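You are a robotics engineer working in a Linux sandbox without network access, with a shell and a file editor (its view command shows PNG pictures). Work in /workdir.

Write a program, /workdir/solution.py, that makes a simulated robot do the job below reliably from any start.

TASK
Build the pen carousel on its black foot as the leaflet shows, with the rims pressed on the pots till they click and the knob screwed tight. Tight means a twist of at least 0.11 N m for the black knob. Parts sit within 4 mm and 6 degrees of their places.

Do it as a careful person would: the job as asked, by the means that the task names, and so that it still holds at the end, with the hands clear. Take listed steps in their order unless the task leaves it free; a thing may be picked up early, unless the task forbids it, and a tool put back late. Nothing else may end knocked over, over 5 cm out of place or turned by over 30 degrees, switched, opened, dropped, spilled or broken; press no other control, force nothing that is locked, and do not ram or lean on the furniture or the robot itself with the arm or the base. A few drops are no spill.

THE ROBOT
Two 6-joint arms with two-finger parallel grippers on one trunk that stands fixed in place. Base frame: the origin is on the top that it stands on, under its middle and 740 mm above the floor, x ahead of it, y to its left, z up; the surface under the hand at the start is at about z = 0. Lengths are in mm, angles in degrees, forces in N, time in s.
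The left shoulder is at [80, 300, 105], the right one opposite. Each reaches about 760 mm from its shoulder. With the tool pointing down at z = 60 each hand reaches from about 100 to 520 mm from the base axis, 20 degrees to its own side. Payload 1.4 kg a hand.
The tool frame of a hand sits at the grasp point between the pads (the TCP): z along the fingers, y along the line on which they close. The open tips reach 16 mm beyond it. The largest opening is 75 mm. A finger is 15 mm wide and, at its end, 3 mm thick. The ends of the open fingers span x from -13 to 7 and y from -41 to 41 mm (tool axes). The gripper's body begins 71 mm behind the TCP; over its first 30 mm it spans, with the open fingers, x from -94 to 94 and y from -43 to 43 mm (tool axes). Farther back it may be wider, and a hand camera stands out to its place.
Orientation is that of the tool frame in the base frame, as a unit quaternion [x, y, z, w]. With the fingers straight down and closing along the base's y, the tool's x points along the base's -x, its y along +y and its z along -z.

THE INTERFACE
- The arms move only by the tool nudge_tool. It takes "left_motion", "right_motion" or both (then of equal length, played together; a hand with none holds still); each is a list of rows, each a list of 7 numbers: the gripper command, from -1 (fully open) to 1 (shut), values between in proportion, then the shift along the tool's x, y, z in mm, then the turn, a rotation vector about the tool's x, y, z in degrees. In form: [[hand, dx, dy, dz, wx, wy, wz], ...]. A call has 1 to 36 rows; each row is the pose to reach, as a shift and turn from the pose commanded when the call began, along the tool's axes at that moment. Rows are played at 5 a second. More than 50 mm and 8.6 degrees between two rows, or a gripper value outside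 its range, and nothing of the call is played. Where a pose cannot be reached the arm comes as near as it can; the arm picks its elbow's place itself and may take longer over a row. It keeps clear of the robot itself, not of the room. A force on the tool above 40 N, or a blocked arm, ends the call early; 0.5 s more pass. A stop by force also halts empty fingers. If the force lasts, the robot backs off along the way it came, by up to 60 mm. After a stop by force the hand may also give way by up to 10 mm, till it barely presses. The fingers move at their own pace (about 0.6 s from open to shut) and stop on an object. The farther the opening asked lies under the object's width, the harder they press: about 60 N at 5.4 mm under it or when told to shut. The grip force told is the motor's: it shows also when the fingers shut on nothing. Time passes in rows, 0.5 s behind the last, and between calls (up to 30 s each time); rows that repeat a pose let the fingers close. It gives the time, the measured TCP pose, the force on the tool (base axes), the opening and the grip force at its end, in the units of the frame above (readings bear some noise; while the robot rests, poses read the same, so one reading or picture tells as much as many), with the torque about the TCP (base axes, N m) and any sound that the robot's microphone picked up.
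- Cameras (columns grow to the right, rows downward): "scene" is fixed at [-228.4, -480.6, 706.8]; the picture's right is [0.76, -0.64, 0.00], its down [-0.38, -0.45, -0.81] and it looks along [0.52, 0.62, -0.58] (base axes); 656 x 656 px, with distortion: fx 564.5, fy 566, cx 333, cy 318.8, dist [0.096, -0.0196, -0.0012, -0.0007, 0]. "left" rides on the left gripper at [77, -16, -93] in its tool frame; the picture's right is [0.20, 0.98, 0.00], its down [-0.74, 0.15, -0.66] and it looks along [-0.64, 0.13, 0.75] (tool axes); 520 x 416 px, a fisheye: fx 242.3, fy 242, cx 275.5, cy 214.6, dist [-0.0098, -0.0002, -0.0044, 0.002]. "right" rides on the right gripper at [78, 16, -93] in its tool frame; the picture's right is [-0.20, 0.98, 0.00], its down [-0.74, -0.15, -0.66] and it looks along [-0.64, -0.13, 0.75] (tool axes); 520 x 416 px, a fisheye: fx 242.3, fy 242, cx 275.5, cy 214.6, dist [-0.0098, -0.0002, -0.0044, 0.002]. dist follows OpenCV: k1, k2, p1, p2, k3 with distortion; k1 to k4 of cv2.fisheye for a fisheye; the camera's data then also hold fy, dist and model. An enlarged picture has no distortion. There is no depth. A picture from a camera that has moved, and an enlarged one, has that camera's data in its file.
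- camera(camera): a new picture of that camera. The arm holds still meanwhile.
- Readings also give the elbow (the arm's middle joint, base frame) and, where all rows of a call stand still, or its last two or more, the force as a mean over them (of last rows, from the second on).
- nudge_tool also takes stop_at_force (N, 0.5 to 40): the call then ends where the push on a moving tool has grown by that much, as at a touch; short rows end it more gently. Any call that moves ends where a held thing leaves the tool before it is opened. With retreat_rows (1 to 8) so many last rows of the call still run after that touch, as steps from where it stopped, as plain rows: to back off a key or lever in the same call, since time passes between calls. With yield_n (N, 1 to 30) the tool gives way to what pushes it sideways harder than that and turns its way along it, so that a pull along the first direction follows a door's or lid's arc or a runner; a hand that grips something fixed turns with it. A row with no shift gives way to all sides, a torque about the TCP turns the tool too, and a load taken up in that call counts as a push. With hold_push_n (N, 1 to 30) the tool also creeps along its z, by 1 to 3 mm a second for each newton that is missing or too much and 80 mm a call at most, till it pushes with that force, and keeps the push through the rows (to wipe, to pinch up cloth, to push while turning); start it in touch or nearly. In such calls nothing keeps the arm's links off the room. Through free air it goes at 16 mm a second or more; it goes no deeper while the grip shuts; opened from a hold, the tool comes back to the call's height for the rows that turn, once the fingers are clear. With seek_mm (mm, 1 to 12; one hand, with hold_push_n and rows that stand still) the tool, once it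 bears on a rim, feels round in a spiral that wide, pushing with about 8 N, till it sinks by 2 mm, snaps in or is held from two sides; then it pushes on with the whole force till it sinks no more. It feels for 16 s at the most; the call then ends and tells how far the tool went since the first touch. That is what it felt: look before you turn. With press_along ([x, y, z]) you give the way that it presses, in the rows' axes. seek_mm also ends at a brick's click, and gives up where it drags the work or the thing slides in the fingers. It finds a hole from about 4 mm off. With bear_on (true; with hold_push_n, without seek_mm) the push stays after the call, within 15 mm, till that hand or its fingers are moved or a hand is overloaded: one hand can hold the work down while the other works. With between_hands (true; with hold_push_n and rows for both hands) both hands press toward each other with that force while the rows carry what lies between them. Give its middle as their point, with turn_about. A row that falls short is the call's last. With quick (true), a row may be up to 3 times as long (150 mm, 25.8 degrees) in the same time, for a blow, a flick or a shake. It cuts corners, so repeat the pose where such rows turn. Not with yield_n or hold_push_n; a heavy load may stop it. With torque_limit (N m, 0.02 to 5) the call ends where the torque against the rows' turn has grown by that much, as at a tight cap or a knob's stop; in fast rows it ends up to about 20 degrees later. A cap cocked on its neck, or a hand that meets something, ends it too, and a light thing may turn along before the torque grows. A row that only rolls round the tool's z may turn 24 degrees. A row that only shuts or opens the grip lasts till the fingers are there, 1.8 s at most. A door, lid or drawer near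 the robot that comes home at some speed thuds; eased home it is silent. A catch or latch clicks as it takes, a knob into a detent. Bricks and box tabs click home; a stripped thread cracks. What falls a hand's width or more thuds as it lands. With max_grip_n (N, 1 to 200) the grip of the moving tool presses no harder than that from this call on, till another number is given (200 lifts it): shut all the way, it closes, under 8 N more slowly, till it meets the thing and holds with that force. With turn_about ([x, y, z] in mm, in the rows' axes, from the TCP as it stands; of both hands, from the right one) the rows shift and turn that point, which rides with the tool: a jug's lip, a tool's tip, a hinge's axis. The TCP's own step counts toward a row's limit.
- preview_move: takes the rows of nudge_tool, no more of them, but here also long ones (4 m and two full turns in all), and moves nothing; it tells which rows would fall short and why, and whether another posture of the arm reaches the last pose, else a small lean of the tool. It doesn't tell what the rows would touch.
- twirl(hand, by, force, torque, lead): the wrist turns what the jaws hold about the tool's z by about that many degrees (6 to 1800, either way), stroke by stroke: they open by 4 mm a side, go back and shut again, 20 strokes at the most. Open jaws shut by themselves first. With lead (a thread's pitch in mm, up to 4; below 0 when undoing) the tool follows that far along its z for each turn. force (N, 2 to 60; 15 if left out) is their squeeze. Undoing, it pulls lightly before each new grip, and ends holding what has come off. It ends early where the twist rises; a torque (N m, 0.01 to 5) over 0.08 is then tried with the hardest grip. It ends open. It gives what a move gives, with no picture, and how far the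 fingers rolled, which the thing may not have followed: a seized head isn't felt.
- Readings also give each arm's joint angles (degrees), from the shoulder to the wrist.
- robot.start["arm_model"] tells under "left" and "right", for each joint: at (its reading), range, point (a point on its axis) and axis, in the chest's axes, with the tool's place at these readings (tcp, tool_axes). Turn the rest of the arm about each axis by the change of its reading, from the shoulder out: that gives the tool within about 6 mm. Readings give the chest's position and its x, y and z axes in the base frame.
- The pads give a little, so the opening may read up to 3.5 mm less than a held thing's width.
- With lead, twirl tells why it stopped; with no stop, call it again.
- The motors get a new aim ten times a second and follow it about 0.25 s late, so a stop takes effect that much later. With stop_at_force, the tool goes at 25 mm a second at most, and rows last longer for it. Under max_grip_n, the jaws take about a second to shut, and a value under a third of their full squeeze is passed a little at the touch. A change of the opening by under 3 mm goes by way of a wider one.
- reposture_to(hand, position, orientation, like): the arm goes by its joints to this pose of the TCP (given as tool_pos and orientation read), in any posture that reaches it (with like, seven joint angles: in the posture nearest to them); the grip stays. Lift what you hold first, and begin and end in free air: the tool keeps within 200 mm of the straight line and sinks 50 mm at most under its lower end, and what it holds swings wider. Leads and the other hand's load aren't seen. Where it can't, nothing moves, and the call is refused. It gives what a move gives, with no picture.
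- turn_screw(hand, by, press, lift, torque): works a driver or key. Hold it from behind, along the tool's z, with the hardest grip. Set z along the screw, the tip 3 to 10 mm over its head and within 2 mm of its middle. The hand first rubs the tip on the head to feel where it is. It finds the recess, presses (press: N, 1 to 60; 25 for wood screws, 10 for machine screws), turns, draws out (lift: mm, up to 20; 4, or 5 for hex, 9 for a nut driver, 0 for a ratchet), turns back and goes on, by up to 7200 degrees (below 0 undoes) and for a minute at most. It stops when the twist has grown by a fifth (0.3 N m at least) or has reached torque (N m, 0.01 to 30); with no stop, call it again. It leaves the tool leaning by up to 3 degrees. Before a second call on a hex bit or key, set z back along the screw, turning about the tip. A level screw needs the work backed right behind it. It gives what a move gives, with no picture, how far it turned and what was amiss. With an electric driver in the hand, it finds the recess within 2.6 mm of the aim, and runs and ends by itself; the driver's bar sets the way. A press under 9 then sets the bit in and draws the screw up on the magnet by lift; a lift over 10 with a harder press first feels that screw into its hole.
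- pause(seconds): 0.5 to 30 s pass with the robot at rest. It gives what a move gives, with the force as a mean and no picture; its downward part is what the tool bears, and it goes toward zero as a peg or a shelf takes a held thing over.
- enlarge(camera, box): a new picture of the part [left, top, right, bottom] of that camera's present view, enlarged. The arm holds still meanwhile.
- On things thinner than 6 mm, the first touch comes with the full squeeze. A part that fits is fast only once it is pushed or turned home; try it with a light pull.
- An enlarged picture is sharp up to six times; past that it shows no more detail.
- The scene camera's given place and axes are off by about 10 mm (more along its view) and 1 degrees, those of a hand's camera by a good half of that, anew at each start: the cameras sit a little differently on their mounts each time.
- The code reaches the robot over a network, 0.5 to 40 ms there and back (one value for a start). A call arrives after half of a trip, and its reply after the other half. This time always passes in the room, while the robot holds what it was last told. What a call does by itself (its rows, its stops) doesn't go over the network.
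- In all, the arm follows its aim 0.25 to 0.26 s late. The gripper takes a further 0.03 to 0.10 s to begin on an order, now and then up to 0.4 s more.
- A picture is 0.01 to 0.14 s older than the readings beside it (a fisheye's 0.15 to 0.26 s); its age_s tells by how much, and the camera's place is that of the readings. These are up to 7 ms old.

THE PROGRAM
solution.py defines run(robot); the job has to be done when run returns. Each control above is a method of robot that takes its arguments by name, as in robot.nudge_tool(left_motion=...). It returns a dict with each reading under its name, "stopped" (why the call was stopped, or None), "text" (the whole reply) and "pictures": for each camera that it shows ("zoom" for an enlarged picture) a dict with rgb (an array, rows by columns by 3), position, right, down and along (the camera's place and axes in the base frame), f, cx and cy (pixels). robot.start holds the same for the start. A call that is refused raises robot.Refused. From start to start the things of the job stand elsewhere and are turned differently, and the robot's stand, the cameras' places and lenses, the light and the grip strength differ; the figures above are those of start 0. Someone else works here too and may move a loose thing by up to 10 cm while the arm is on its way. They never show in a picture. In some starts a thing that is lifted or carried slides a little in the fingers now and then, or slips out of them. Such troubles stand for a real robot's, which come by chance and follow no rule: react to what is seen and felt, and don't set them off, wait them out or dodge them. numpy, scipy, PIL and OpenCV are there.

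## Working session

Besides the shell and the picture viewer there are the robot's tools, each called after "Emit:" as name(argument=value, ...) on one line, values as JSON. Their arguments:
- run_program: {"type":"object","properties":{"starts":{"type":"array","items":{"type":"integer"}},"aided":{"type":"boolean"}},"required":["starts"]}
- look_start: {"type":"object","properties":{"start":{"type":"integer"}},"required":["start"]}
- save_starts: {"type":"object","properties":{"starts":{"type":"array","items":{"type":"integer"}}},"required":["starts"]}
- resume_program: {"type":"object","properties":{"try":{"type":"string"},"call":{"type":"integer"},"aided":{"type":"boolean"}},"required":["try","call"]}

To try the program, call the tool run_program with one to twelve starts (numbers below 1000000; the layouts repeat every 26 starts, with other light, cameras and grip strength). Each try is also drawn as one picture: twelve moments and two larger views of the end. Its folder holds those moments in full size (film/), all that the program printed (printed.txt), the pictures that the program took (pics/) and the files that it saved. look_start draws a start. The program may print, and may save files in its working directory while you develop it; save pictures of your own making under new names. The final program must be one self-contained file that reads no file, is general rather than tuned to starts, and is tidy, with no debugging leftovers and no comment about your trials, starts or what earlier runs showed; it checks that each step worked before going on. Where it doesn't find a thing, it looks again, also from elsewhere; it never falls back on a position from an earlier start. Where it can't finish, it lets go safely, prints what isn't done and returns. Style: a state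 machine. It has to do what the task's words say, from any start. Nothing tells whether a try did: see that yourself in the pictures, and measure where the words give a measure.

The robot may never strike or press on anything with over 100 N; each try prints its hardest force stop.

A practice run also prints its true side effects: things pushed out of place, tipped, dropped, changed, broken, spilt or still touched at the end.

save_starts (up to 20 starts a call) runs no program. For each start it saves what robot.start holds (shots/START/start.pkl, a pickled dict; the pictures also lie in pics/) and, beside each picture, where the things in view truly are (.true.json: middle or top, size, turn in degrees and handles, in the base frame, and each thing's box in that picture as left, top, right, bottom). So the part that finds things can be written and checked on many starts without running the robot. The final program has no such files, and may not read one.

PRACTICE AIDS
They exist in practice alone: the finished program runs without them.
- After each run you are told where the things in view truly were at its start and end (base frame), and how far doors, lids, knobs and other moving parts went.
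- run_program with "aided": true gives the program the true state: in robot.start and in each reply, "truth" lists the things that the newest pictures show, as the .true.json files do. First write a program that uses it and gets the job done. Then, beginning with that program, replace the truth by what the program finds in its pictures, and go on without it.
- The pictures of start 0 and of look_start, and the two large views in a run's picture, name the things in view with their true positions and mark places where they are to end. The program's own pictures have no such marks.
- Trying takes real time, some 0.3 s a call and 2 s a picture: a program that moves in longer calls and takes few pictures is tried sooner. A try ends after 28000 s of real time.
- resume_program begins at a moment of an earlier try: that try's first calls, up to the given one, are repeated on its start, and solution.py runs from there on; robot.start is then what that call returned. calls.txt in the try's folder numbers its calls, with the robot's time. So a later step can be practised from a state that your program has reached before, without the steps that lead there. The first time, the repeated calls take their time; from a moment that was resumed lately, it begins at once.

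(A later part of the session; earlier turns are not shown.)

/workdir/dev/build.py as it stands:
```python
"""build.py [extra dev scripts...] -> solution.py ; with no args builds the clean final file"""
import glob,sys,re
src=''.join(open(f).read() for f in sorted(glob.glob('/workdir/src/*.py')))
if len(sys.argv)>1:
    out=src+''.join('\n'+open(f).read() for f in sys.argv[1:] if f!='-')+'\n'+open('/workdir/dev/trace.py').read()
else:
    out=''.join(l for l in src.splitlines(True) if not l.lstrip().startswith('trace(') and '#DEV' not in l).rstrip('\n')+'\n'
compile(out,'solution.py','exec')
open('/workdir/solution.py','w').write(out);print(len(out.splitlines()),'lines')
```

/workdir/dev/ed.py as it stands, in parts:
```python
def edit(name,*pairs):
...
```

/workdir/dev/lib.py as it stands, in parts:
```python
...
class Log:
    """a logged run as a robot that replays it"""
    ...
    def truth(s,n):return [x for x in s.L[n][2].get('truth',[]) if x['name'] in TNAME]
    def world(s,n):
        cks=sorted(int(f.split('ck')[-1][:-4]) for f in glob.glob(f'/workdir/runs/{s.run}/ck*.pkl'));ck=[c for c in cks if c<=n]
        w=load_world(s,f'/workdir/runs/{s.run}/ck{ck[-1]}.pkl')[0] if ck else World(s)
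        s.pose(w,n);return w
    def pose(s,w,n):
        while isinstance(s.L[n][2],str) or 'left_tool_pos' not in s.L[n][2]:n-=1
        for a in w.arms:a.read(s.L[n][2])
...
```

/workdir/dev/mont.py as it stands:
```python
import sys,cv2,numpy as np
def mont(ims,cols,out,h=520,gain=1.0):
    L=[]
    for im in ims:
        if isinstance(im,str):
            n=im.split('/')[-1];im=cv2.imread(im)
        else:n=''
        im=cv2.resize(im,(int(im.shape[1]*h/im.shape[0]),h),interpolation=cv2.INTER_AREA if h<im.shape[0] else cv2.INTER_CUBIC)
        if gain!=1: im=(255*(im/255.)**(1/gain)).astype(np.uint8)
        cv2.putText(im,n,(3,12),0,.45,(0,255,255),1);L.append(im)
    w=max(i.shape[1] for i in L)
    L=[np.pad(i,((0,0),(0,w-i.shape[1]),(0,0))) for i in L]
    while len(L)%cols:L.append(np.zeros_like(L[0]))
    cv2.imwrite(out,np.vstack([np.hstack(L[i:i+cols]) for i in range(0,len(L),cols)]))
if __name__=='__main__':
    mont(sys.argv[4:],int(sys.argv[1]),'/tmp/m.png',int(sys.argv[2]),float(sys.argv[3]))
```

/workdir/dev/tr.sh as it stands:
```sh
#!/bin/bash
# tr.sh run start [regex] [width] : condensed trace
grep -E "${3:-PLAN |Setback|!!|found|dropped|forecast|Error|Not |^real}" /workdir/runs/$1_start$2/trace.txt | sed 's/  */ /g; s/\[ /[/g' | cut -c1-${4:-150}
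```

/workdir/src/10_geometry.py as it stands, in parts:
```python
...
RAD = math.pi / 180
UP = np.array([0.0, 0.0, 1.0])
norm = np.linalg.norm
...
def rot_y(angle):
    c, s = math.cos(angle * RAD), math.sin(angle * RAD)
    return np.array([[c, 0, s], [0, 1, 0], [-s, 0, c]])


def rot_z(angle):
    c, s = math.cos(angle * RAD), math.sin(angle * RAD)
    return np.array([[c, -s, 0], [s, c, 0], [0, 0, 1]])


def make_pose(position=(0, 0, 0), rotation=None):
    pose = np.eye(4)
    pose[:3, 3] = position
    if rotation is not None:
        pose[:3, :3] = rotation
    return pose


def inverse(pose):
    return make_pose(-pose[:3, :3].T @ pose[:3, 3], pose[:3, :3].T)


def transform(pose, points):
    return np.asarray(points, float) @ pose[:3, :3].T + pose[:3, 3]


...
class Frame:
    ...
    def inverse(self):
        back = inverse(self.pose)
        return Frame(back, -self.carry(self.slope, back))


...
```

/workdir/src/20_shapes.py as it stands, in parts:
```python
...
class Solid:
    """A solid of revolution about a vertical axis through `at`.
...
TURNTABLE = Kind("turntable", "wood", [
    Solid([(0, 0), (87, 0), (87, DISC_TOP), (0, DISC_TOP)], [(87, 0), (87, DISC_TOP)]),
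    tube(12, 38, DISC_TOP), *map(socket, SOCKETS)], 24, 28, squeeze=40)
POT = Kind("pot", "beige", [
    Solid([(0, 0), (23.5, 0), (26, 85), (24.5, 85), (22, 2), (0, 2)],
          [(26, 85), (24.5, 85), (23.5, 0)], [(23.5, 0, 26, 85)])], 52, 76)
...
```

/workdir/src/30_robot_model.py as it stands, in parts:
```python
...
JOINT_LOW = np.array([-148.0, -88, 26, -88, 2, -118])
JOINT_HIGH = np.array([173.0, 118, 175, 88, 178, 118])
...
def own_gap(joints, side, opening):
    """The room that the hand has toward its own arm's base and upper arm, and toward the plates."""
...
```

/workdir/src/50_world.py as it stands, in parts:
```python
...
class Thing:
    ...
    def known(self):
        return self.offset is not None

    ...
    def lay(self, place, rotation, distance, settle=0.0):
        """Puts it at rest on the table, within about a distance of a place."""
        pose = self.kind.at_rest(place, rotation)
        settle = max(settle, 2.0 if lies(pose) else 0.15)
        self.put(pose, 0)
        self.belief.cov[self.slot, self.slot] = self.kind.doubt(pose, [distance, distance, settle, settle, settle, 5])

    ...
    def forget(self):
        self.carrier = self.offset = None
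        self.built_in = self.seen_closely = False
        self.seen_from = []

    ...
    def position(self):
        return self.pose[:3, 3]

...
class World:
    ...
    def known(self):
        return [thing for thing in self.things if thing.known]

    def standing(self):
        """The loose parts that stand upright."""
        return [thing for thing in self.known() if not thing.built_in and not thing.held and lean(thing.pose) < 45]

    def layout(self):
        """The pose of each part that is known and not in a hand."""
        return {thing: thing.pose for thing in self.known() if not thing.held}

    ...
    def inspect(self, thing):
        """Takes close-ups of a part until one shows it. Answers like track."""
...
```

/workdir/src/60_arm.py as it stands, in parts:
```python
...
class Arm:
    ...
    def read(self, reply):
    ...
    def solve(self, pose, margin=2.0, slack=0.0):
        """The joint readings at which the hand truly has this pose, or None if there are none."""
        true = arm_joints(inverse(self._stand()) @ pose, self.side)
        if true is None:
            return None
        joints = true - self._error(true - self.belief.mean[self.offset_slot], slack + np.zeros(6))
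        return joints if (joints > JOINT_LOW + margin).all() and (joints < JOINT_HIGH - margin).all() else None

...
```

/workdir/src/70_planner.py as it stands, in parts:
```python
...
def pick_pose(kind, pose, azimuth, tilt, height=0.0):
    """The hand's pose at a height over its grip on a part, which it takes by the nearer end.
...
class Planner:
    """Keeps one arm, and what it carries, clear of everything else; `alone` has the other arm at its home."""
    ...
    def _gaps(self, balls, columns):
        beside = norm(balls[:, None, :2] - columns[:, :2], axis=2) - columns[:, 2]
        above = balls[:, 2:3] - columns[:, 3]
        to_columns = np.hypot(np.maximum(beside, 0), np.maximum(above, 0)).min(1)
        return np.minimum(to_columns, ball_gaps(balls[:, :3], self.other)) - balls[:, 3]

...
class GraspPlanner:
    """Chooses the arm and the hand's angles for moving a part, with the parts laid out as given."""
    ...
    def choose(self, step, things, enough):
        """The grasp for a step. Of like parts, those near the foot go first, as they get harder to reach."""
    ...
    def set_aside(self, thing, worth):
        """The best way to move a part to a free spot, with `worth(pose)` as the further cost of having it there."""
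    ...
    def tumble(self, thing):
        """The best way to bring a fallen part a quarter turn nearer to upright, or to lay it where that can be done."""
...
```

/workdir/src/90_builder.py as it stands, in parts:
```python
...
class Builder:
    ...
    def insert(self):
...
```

View /tmp/m.png

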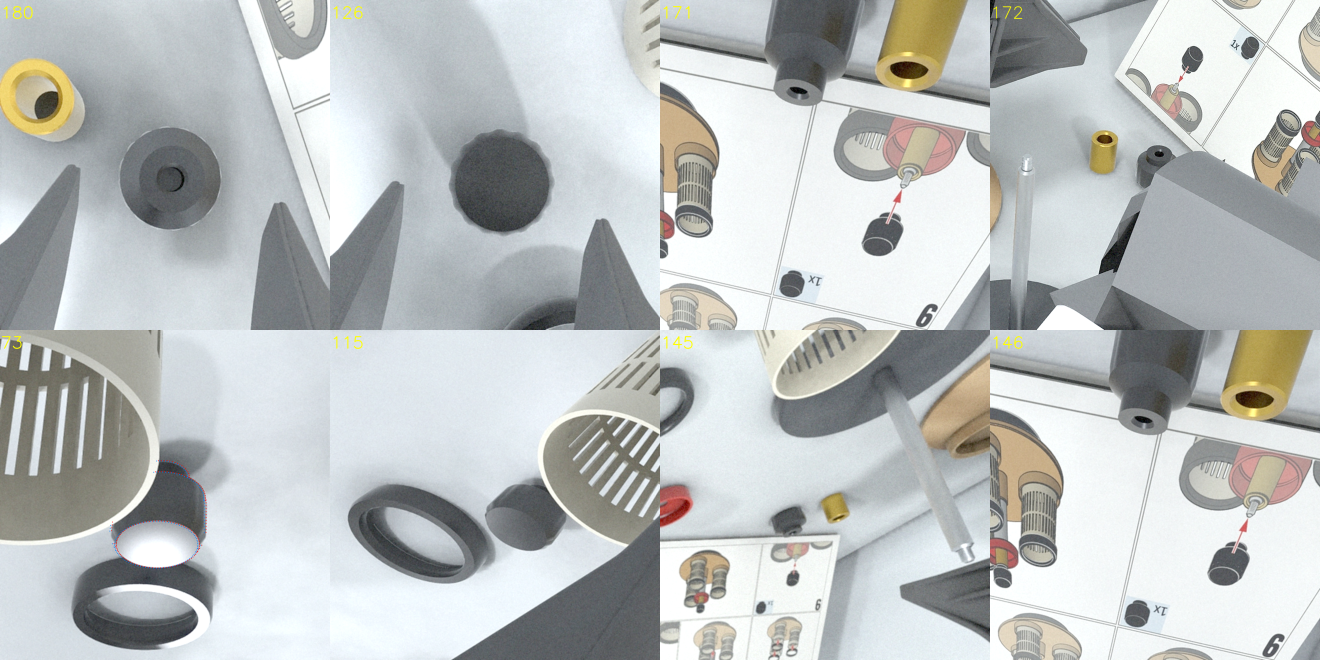

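```bash
cd /workdir && cat dev/ed.py dev/lib.py dev/why.py; dev/tr.sh 024 30 "TEST|PLAN [DT]|Setback|found|dropped" 150 | tail -30; ls runs/024_start30/*.pkl
```

```text
def edit(name,*pairs):
    import glob
    p=glob.glob(f'/workdir/src/*{name}*.py')[0];s=open(p).read()
    for old,new in zip(pairs[::2],pairs[1::2]):
        if isinstance(old,tuple):
            i=s.index(old[0]);j=s.index(old[1],i+1) if old[1] else len(s);s=s[:i]+new+s[j:]
        else:
            assert s.count(old)==1,(s.count(old),old);s=s.replace(old,new)
    open(p,'w').write(s)
import glob,sys,json
sys.path.insert(0,'/workdir/dev')
for _f in sorted(glob.glob('/workdir/src/*.py'))+['/workdir/dev/trace.py']:exec(compile(open(_f).read(),_f,'exec'))
from mont import mont
class Fake:
    class Refused(Exception):pass
    def __init__(s,st):s.start=pickle.load(open(f'/workdir/shots/{st}/start.pkl','rb'))
def truth_of(st):
    T={}
    for c in('scene','left','right'):
        for t in json.load(open(f'/workdir/shots/{st}/pics/000_{c}.true.json'))['things']:T[(t['name'],tuple(t['centre']))]=t
    T=list(T.values())
    if not any(t['name']=='carousel foot' for t in T):T.append(dict(name='carousel foot',centre=[300,120,84],yaw=-90))
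    return T
def true_world(st):
    w=World(Fake(st));T=truth_of(st)
    for t in T:
        n=TNAME.get(t['name'])
        if n:
            th=[x for x in w.things if x.kind.name==n and not x.known][0]
            th.put(make_pose([*t['centre'][:2],0],rot_z(t['yaw'] if n=='turntable' else 0)),0.1);th.seen_closely,th.seen_from=True,[UP,-UP]
    w.draw_fence()
    for a in w.arms:a.joints=a.solve(stance_pose(a,HOME));a.command=a.joints.copy()
    return w
class Log:
    """a logged run as a robot that replays it"""
    class Refused(Exception):pass
    def __init__(s,run):
        s.run=run;s.D=pickle.load(open(f'/workdir/runs/{run}/log.pkl','rb'));s.L=s.D['log'];s.n=0
        s.start=dict(s.L[0][2]);s.start['pictures']={k:{**v,'rgb':cv2.imread(glob.glob(f'/workdir/runs/{run}/pics/000_{k}.*g')[0])[...,::-1]} for k,v in s.start['pictures'].items()}
    def reply(s,n):
        r=s.L[n][2]
        if isinstance(r,str):raise s.Refused(r)
        return {**r,'pictures':{k:{**v,'rgb':cv2.imdecode(s.D['pics'][n],1)[...,::-1]} for k,v in r['pictures'].items()}}
    def truth(s,n):return [x for x in s.L[n][2].get('truth',[]) if x['name'] in TNAME]
    def world(s,n):
        cks=sorted(int(f.split('ck')[-1][:-4]) for f in glob.glob(f'/workdir/runs/{s.run}/ck*.pkl'));ck=[c for c in cks if c<=n]
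        w=load_world(s,f'/workdir/runs/{s.run}/ck{ck[-1]}.pkl')[0] if ck else World(s)
        s.pose(w,n);return w
    def pose(s,w,n):
        while isinstance(s.L[n][2],str) or 'left_tool_pos' not in s.L[n][2]:n-=1
        for a in w.arms:a.read(s.L[n][2])
    def view(s,w,n):
        v=View(next(iter(s.reply(n)['pictures'].values())),[c for c in w.cameras if c.name==s.L[n][1]['camera']][0]);v.n=n;return v
exec(open('/workdir/dev/lib.py').read())
def why(P,pose):
    a=P.arm;j=a.solve(pose)
    if j is None:
        j=a.solve(pose,-360)
        if j is None:return 'far'
        i=np.argmin(np.minimum(j-JOINT_LOW,JOINT_HIGH-j));return f'j{i}'
    hand,links=np.c_[transform(pose,P.hand[:,:3]),P.hand[:,3]],a.links(j);g=P._gaps(hand,P.columns);g[P.body]-=2
    _,y,_,r=np.vstack([hand,links]).T
    D=dict(h=g.min(),l=P._gaps(links[4:],P.columns).min()-5,f=(hand[P.body,2]-hand[P.body,3]).min(),w=(np.minimum(y-P.sides[0],P.sides[1]-y)-r).min(),o=own_gap(j,a.side)-10)
    k=min(D,key=D.get);return f'{k}{D[k]:.0f}'
if __name__=='__main__':
  for x in sys.argv[1:]:
    st,n=x.split(':');w=true_world(int(st));t=[t for t in w.things if t.kind.name.endswith(n)][0];print(x,t.position,[(o.kind.name,*o.position[:2].astype(int).tolist()) for o in w.things if o is not t and norm(o.position-t.position)<200])
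    for a in w.arms:
        P=Planner(w,a,t.kind.opening,w.layout(),(t,),alone=True);b=15*round(heading(t.position-a.base)/15)
        for tilt in(-10,0,10,20,30,40,50,60):
            r=[why(P,hand_pose(t.position+t.kind.grip_height*UP,b+180+s,tilt)) for s in range(-135,136,15)]
            if set(r)!={'far'}:print(a.name[0],tilt,*[f'{x:>4}' for x in r])
 #20 t=32 found pot [392.43 244. 42.93] 2 72
 #23 t=38 found rim [240.57 336.96 5.02] 1 65
TEST result tries 1 missing [] fallen [] true []
 #47 t=55 PLAN DROP rim [459.94 -20.31 6.06] 0 -> [440.02 20.9 0. ] left 15 150 150 None 1.3
TEST dropped rim []
Setback: let fall
 #67 t=88 found rim [431.59 26.1 14.03] 0 84
TEST result tries 1 missing [] fallen [] true []
 #74 t=88 PLAN DROP dish [570.3 173.56 7.49] 0 -> [312.96 273.95 0. ] left 35 135 180 None 2.1
TEST dropped dish []
Setback: let fall
 #100 t=124 found dish [312.16 274.04 7.69] 1 86
TEST result tries 1 missing [] fallen [] true []
 #105 t=124 PLAN DROP knob [397.42 122.97 12.81] 0 -> [387.28 125.66 0. ] left 30 150 150 None 0.3
TEST dropped knob [('knob', [211.0, 192.0, 15.0], 90)]
Setback: let fall
 #130 t=152 found knob [212.75 178.44 21.12] 86 62
 #136 t=152 dropped knob [215.1 187.13 16.52]
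 #138 t=152 found knob [224.04 194.2 -1.29] 91 70
 #144 t=152 PLAN TUMBLE knob [213.42 194.4 14.84] 91 -> [362.27 125.64 0. ] right -33 131.1393291707056 240 47.0 8.5
TEST result tries 2 missing [] fallen [] true []
 #164 t=216 PLAN DROP collar [384.23 354.51 13.07] 0 -> [236.51 201.86 0. ] left -25 285 150 None 6.9
Setback: the left arm has no free way
TEST result tries 1 missing [] fallen [] true []
 #185 t=255 PLAN DROP pot [453.1 197.78 42.84] 0 -> [311.03 176.82 0. ] left 30 165 150 None 0.2
TEST dropped pot [('pot', [392.0, 156.0, 25.0], 88)]
Setback: let fall
 #206 t=289 found pot [393.53 160.78 26.75] 89 75
TEST no tumble pot
TEST result tries 1 missing [] fallen ['pot'] true [('pot', 88)]
runs/024_start30/ck120.pkl
runs/024_start30/ck122.pkl
runs/024_start30/ck164.pkl
runs/024_start30/ck176.pkl
runs/024_start30/ck185.pkl
runs/024_start30/ck203.pkl
runs/024_start30/ck205.pkl
runs/024_start30/ck47.pkl
runs/024_start30/ck64.pkl
runs/024_start30/ck66.pkl
runs/024_start30/ck93.pkl
runs/024_start30/ck95.pkl
runs/024_start30/log.pkl
```

```bash
cd /workdir && cat > /tmp/e.py <<'EOF'
import sys;sys.path.insert(0,'/workdir/dev')
from ed import edit
edit('shapes','''    Solid([(0, 0), (9, 0), (9, 6), (14.4, 8.6), (15, 22), (13, 26), (0, 26)], [(13.1, 25.8), (14.4, 8.6), (9, 0)],
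          [(9, 0, 9, 6),''','''    Solid([(0, 0), (9, 0), (9, 6), (14.4, 8.6), (15, 22), (13, 26), (0, 26)],
          [(13.1, 25.8), (14.4, 8.6), (9, 0), (3.5, 0)],
          [(9, 0, 9, 6),''')
edit('world',
'''        self.carrier = self.offset = self.last_seen = None
        self.built_in = self.seen_closely = False
        self.seen_from = []
''','''        self.last_seen = None
        self.forget()
''',
'''    @property
    def confirmed(self):
        """Whether it has been seen in a close-up and from two sides, which a picture of it would not pass."""
        return self.seen_closely and min(side @ self.seen_from[0] for side in self.seen_from) < math.cos(15 * RAD)
''','''    @property
    def seen_twice(self):
        """Whether it has been seen from two sides, which a drawing of it would not pass."""
        return any(side @ self.seen_from[0] < math.cos(15 * RAD) for side in self.seen_from)

    @property
    def confirmed(self):
        return self.seen_closely and self.seen_twice
''',
'''        self.seen_from = []

    def loosen''','''        self.seen_from, self.way_up_evidence = [], 0.0

    def loosen''',
'tinged or thing.confirmed','tinged or thing.seen_twice',
'kind, lead = thing.kind, 0.0','kind, lead = thing.kind, thing.way_up_evidence / 2',
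'''        if lead < 0:
            thing.lay''','''        thing.way_up_evidence = abs(lead)
        if lead < 0:
            thing.lay''')
edit('builder',
'''        if any(result[thing] for result in results for thing in built) or any(world.inspect(thing) for thing in built):
            return
''','''        answers = [result[thing] for result in results for thing in built]
        for thing in built:
            if True not in answers:
                answers.append(world.inspect(thing))
        if True in answers or (may_be_hidden and False not in answers):
            return
''',
'def check_foot(self, results):','def check_foot(self, results, may_be_hidden=False):',
'''        self.check_foot(results)

    # States''','''        self.check_foot(results, may_be_hidden=True)

    # States''',
'''        held = inverse(arm.pose) @ thing.pose
        axis =''','''        held, thing.way_up_evidence = inverse(arm.pose) @ thing.pose, 0.0
        axis =''')
edit('planner',
'''    def can_pick(''','''    def make_room(self, things):
        """A way to set aside the nearest neighbour of parts that no hand can get at, or None."""
        def gap(place):
            return min(norm((place - thing.middle)[:2]) for thing in things)

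        neighbours = [other for other in self.world.standing() if other not in things and other.kind is not TURNTABLE]
        for other in sorted(neighbours, key=lambda other: gap(other.position) - other.kind.height):
            if gap(other.position) < 150:
                grasp = self.set_aside(other, lambda pose: 0 if gap(pose[:3, 3]) > 160 else math.inf)
                if grasp:
                    return grasp
        return None

    def can_pick(''',
'''    return now.choose(current, [thing for thing in world.standing() if thing.kind is current.kind], enough=0)
''','''    grasp = now.choose(current, [thing for thing in world.standing() if thing.kind is current.kind], enough=0)
    wanted = [thing for thing in now.layout if thing.kind is current.kind and not thing.built_in]
    return now.make_room(wanted) or grasp if grasp.cost == math.inf else grasp
''')
EOF
python3 /tmp/e.py && cat > /tmp/t.py <<'EOF'
exec(open('/workdir/dev/lib.py').read())
L=Log('024_start30');w=L.world(205)
n=len(L.L)-1
T=[x for k in range(204,n+1) if not isinstance(L.L[k][2],str) for x in L.truth(k) if x['tilt']>45];print(T[-1])
pot=[t for t in w.things if not t.known][0]
for t in w.known():t.seen_closely,t.seen_from=True,[UP,-UP]
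pot.last_seen=make_pose()
for yaw in (0,45,90,135,180,225,270,315):
  w=L.world(205);pot=[t for t in w.things if not t.known][0];pot.last_seen=make_pose();w.foot.built_in=True
  pot.lay(np.array([392.,156,25]),rot_z(yaw)@rot_y(90),1)
  for i in range(5):
    t0=time.time();now=GraspPlanner(w,w.layout());g=now.tumble(pot)
    if g.cost<math.inf:print(yaw,'tumble',round(g.cost,1),g.tilt,g.new_tilt,round(time.time()-t0,1));break
    g=now.make_room([pot]);print(yaw,'room',g and (g.thing.kind.name,g.thing.position,g.step.seat),round(time.time()-t0,1))
    if not g:break
    g.thing.lay(g.step.seat,np.eye(3),1)
EOF
python3 /tmp/t.py
```

```text
{'name': 'small pen pot', 'centre': [392.0, 156.0, 25.0], 'size': [52.0, 52.0, 85.0], 'yaw': 92.0, 'tilt': 88, 'foot_top_z': [-12.0, 61.0]}
0 room ('dish', array([311.69, 275.85,  -0.34]), array([310.63, 327.39,   0.  ])) 1.5
0 room ('pot', array([389.9 , 250.17,   0.14]), array([260.63, 252.39,   0.  ])) 0.1
0 room None 1.1
45 tumble 14.0 0 0 1.1
90 tumble 14.5 15 15 1.6
135 tumble 19.5 15 15 1.8
180 room ('dish', array([311.69, 275.85,  -0.34]), array([310.63, 327.39,   0.  ])) 1.5
180 room ('pot', array([389.9 , 250.17,   0.14]), array([260.63, 252.39,   0.  ])) 0.1
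180 room None 1.2
225 tumble 0.6 -25 65.0 0.3
270 tumble 15.1 15 15 1.3
315 tumble 20.9 15 15 1.2
```

```bash
cd /workdir && cat > /tmp/t.py <<'EOF'
exec(open('/workdir/dev/lib.py').read())
def why(P,pose):
    a=P.arm;j=a.solve(pose)
    if j is None:
        j=a.solve(pose,-360)
        if j is None:return 'far'
        i=np.argmin(np.minimum(j-JOINT_LOW,JOINT_HIGH-j));return f'j{i}'
    hand,links=np.c_[transform(pose,P.hand[:,:3]),P.hand[:,3]],a.links(j);g=P._gaps(hand,P.columns);g[P.body]-=2
    _,y,_,r=np.vstack([hand,links]).T
    D=dict(h=g.min(),l=P._gaps(links[4:],P.columns).min()-5,f=(hand[:, 2] - hand[:, 3])[P.hand[:, 2] < -50].min(),w=(np.minimum(y-P.sides[0],P.sides[1]-y)-r).min(),o=own_gap(j,a.side,P.opening))
    k=min(D,key=D.get);return f'{k}{D[k]:.0f}'
L=Log('024_start30');w=L.world(205);pot=[t for t in w.things if not t.known][0];pot.last_seen=make_pose();w.foot.built_in=True
print([(t.kind.name,*t.position[:2].astype(int).tolist()) for t in w.known()])
pot.lay(np.array([392.,156,25]),rot_z(0)@rot_y(90),1)
for a in w.arms:
  P=Planner(w,a,POT.opening,w.layout(),(pot,),alone=True)
  for az in (0,15,-15,180,165,195):print(a.name,az,[(t,why(P,pick_pose(POT,pot.pose,az,t))) for t in (-42,-30,-15,0,15,30,45)])
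EOF
python3 /tmp/t.py
```

```text
[('foot', 510, 302), ('blue ring', 342, 381), ('turntable', 637, 476), ('pot', 499, 117), ('pot', 389, 250), ('rim', 436, 427), ('rim', 437, 28), ('rim', 235, 341), ('sleeve', 602, 344), ('dish', 311, 275), ('collar', 236, 200), ('knob', 361, 121)]
left 0 [(-42, 'j5'), (-30, 'j5'), (-15, 'j5'), (0, 'j5'), (15, 'j5'), (30, 'j5'), (45, 'far')]
left 15 [(-42, 'j5'), (-30, 'j5'), (-15, 'j5'), (0, 'j5'), (15, 'j5'), (30, 'j5'), (45, 'j3')]
left -15 [(-42, 'j5'), (-30, 'j5'), (-15, 'j5'), (0, 'j5'), (15, 'j5'), (30, 'j5'), (45, 'far')]
left 180 [(-42, 'far'), (-30, 'far'), (-15, 'j3'), (0, 'h-7'), (15, 'h-2'), (30, 'h-2'), (45, 'h-2')]
left 165 [(-42, 'far'), (-30, 'far'), (-15, 'j3'), (0, 'h-0'), (15, 'h-2'), (30, 'h-2'), (45, 'h-2')]
left 195 [(-42, 'far'), (-30, 'far'), (-15, 'j3'), (0, 'h-7'), (15, 'h-2'), (30, 'h-2'), (45, 'h-2')]
right 0 [(-42, 'h-8'), (-30, 'h-2'), (-15, 'j5'), (0, 'far'), (15, 'far'), (30, 'far'), (45, 'far')]
right 15 [(-42, 'j5'), (-30, 'j5'), (-15, 'j5'), (0, 'far'), (15, 'far'), (30, 'far'), (45, 'far')]
right -15 [(-42, 'h-9'), (-30, 'h-2'), (-15, 'far'), (0, 'far'), (15, 'far'), (30, 'far'), (45, 'far')]
right 180 [(-42, 'far'), (-30, 'far'), (-15, 'far'), (0, 'far'), (15, 'far'), (30, 'h-2'), (45, 'h-2')]
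right 165 [(-42, 'far'), (-30, 'far'), (-15, 'far'), (0, 'far'), (15, 'far'), (30, 'far'), (45, 'j2')]
right 195 [(-42, 'far'), (-30, 'far'), (-15, 'far'), (0, 'far'), (15, 'far'), (30, 'h-2'), (45, 'h-2')]
```

```bash
cd /workdir && python3 dev/build.py - && python3 dev/plan0.py 4 10 2>&1 | tail -30 | cut -c1-200
```

```text
2539 lines
4 [509. 297.] [-425.  565.]
    ring:l30/0.0/2.1 ASIDE-pot:l30/0.0/0.3 ASIDE-eeve:l30/0.0/0.2 able:l40/0.0/1.6 pot:l30/0.0/0.3 pot:l25/0.0/1.3 pot:l30/0.0/0.6 rim:l15/0.9/1.5 rim:l25/0.1/0.8 rim:l25/0.0/0.9 eeve:l35/0.0/3.8 dish
10 [509. 297.] [-425.  541.]
    ASIDE-dish:l30/0.1/1.8 ASIDE-eeve:l45/0.0/0.7 ASIDE-llar:l51/4.9/11.3(10s) ring:l25/0.4/2.6 able:l35/0.0/1.5 pot:l25/0.0/1.5 pot:l40/0.0/1.0 pot:l30/0.0/0.3 rim:l25/0.3/1.0 rim:l20/0.0/0.9 rim:l25
```

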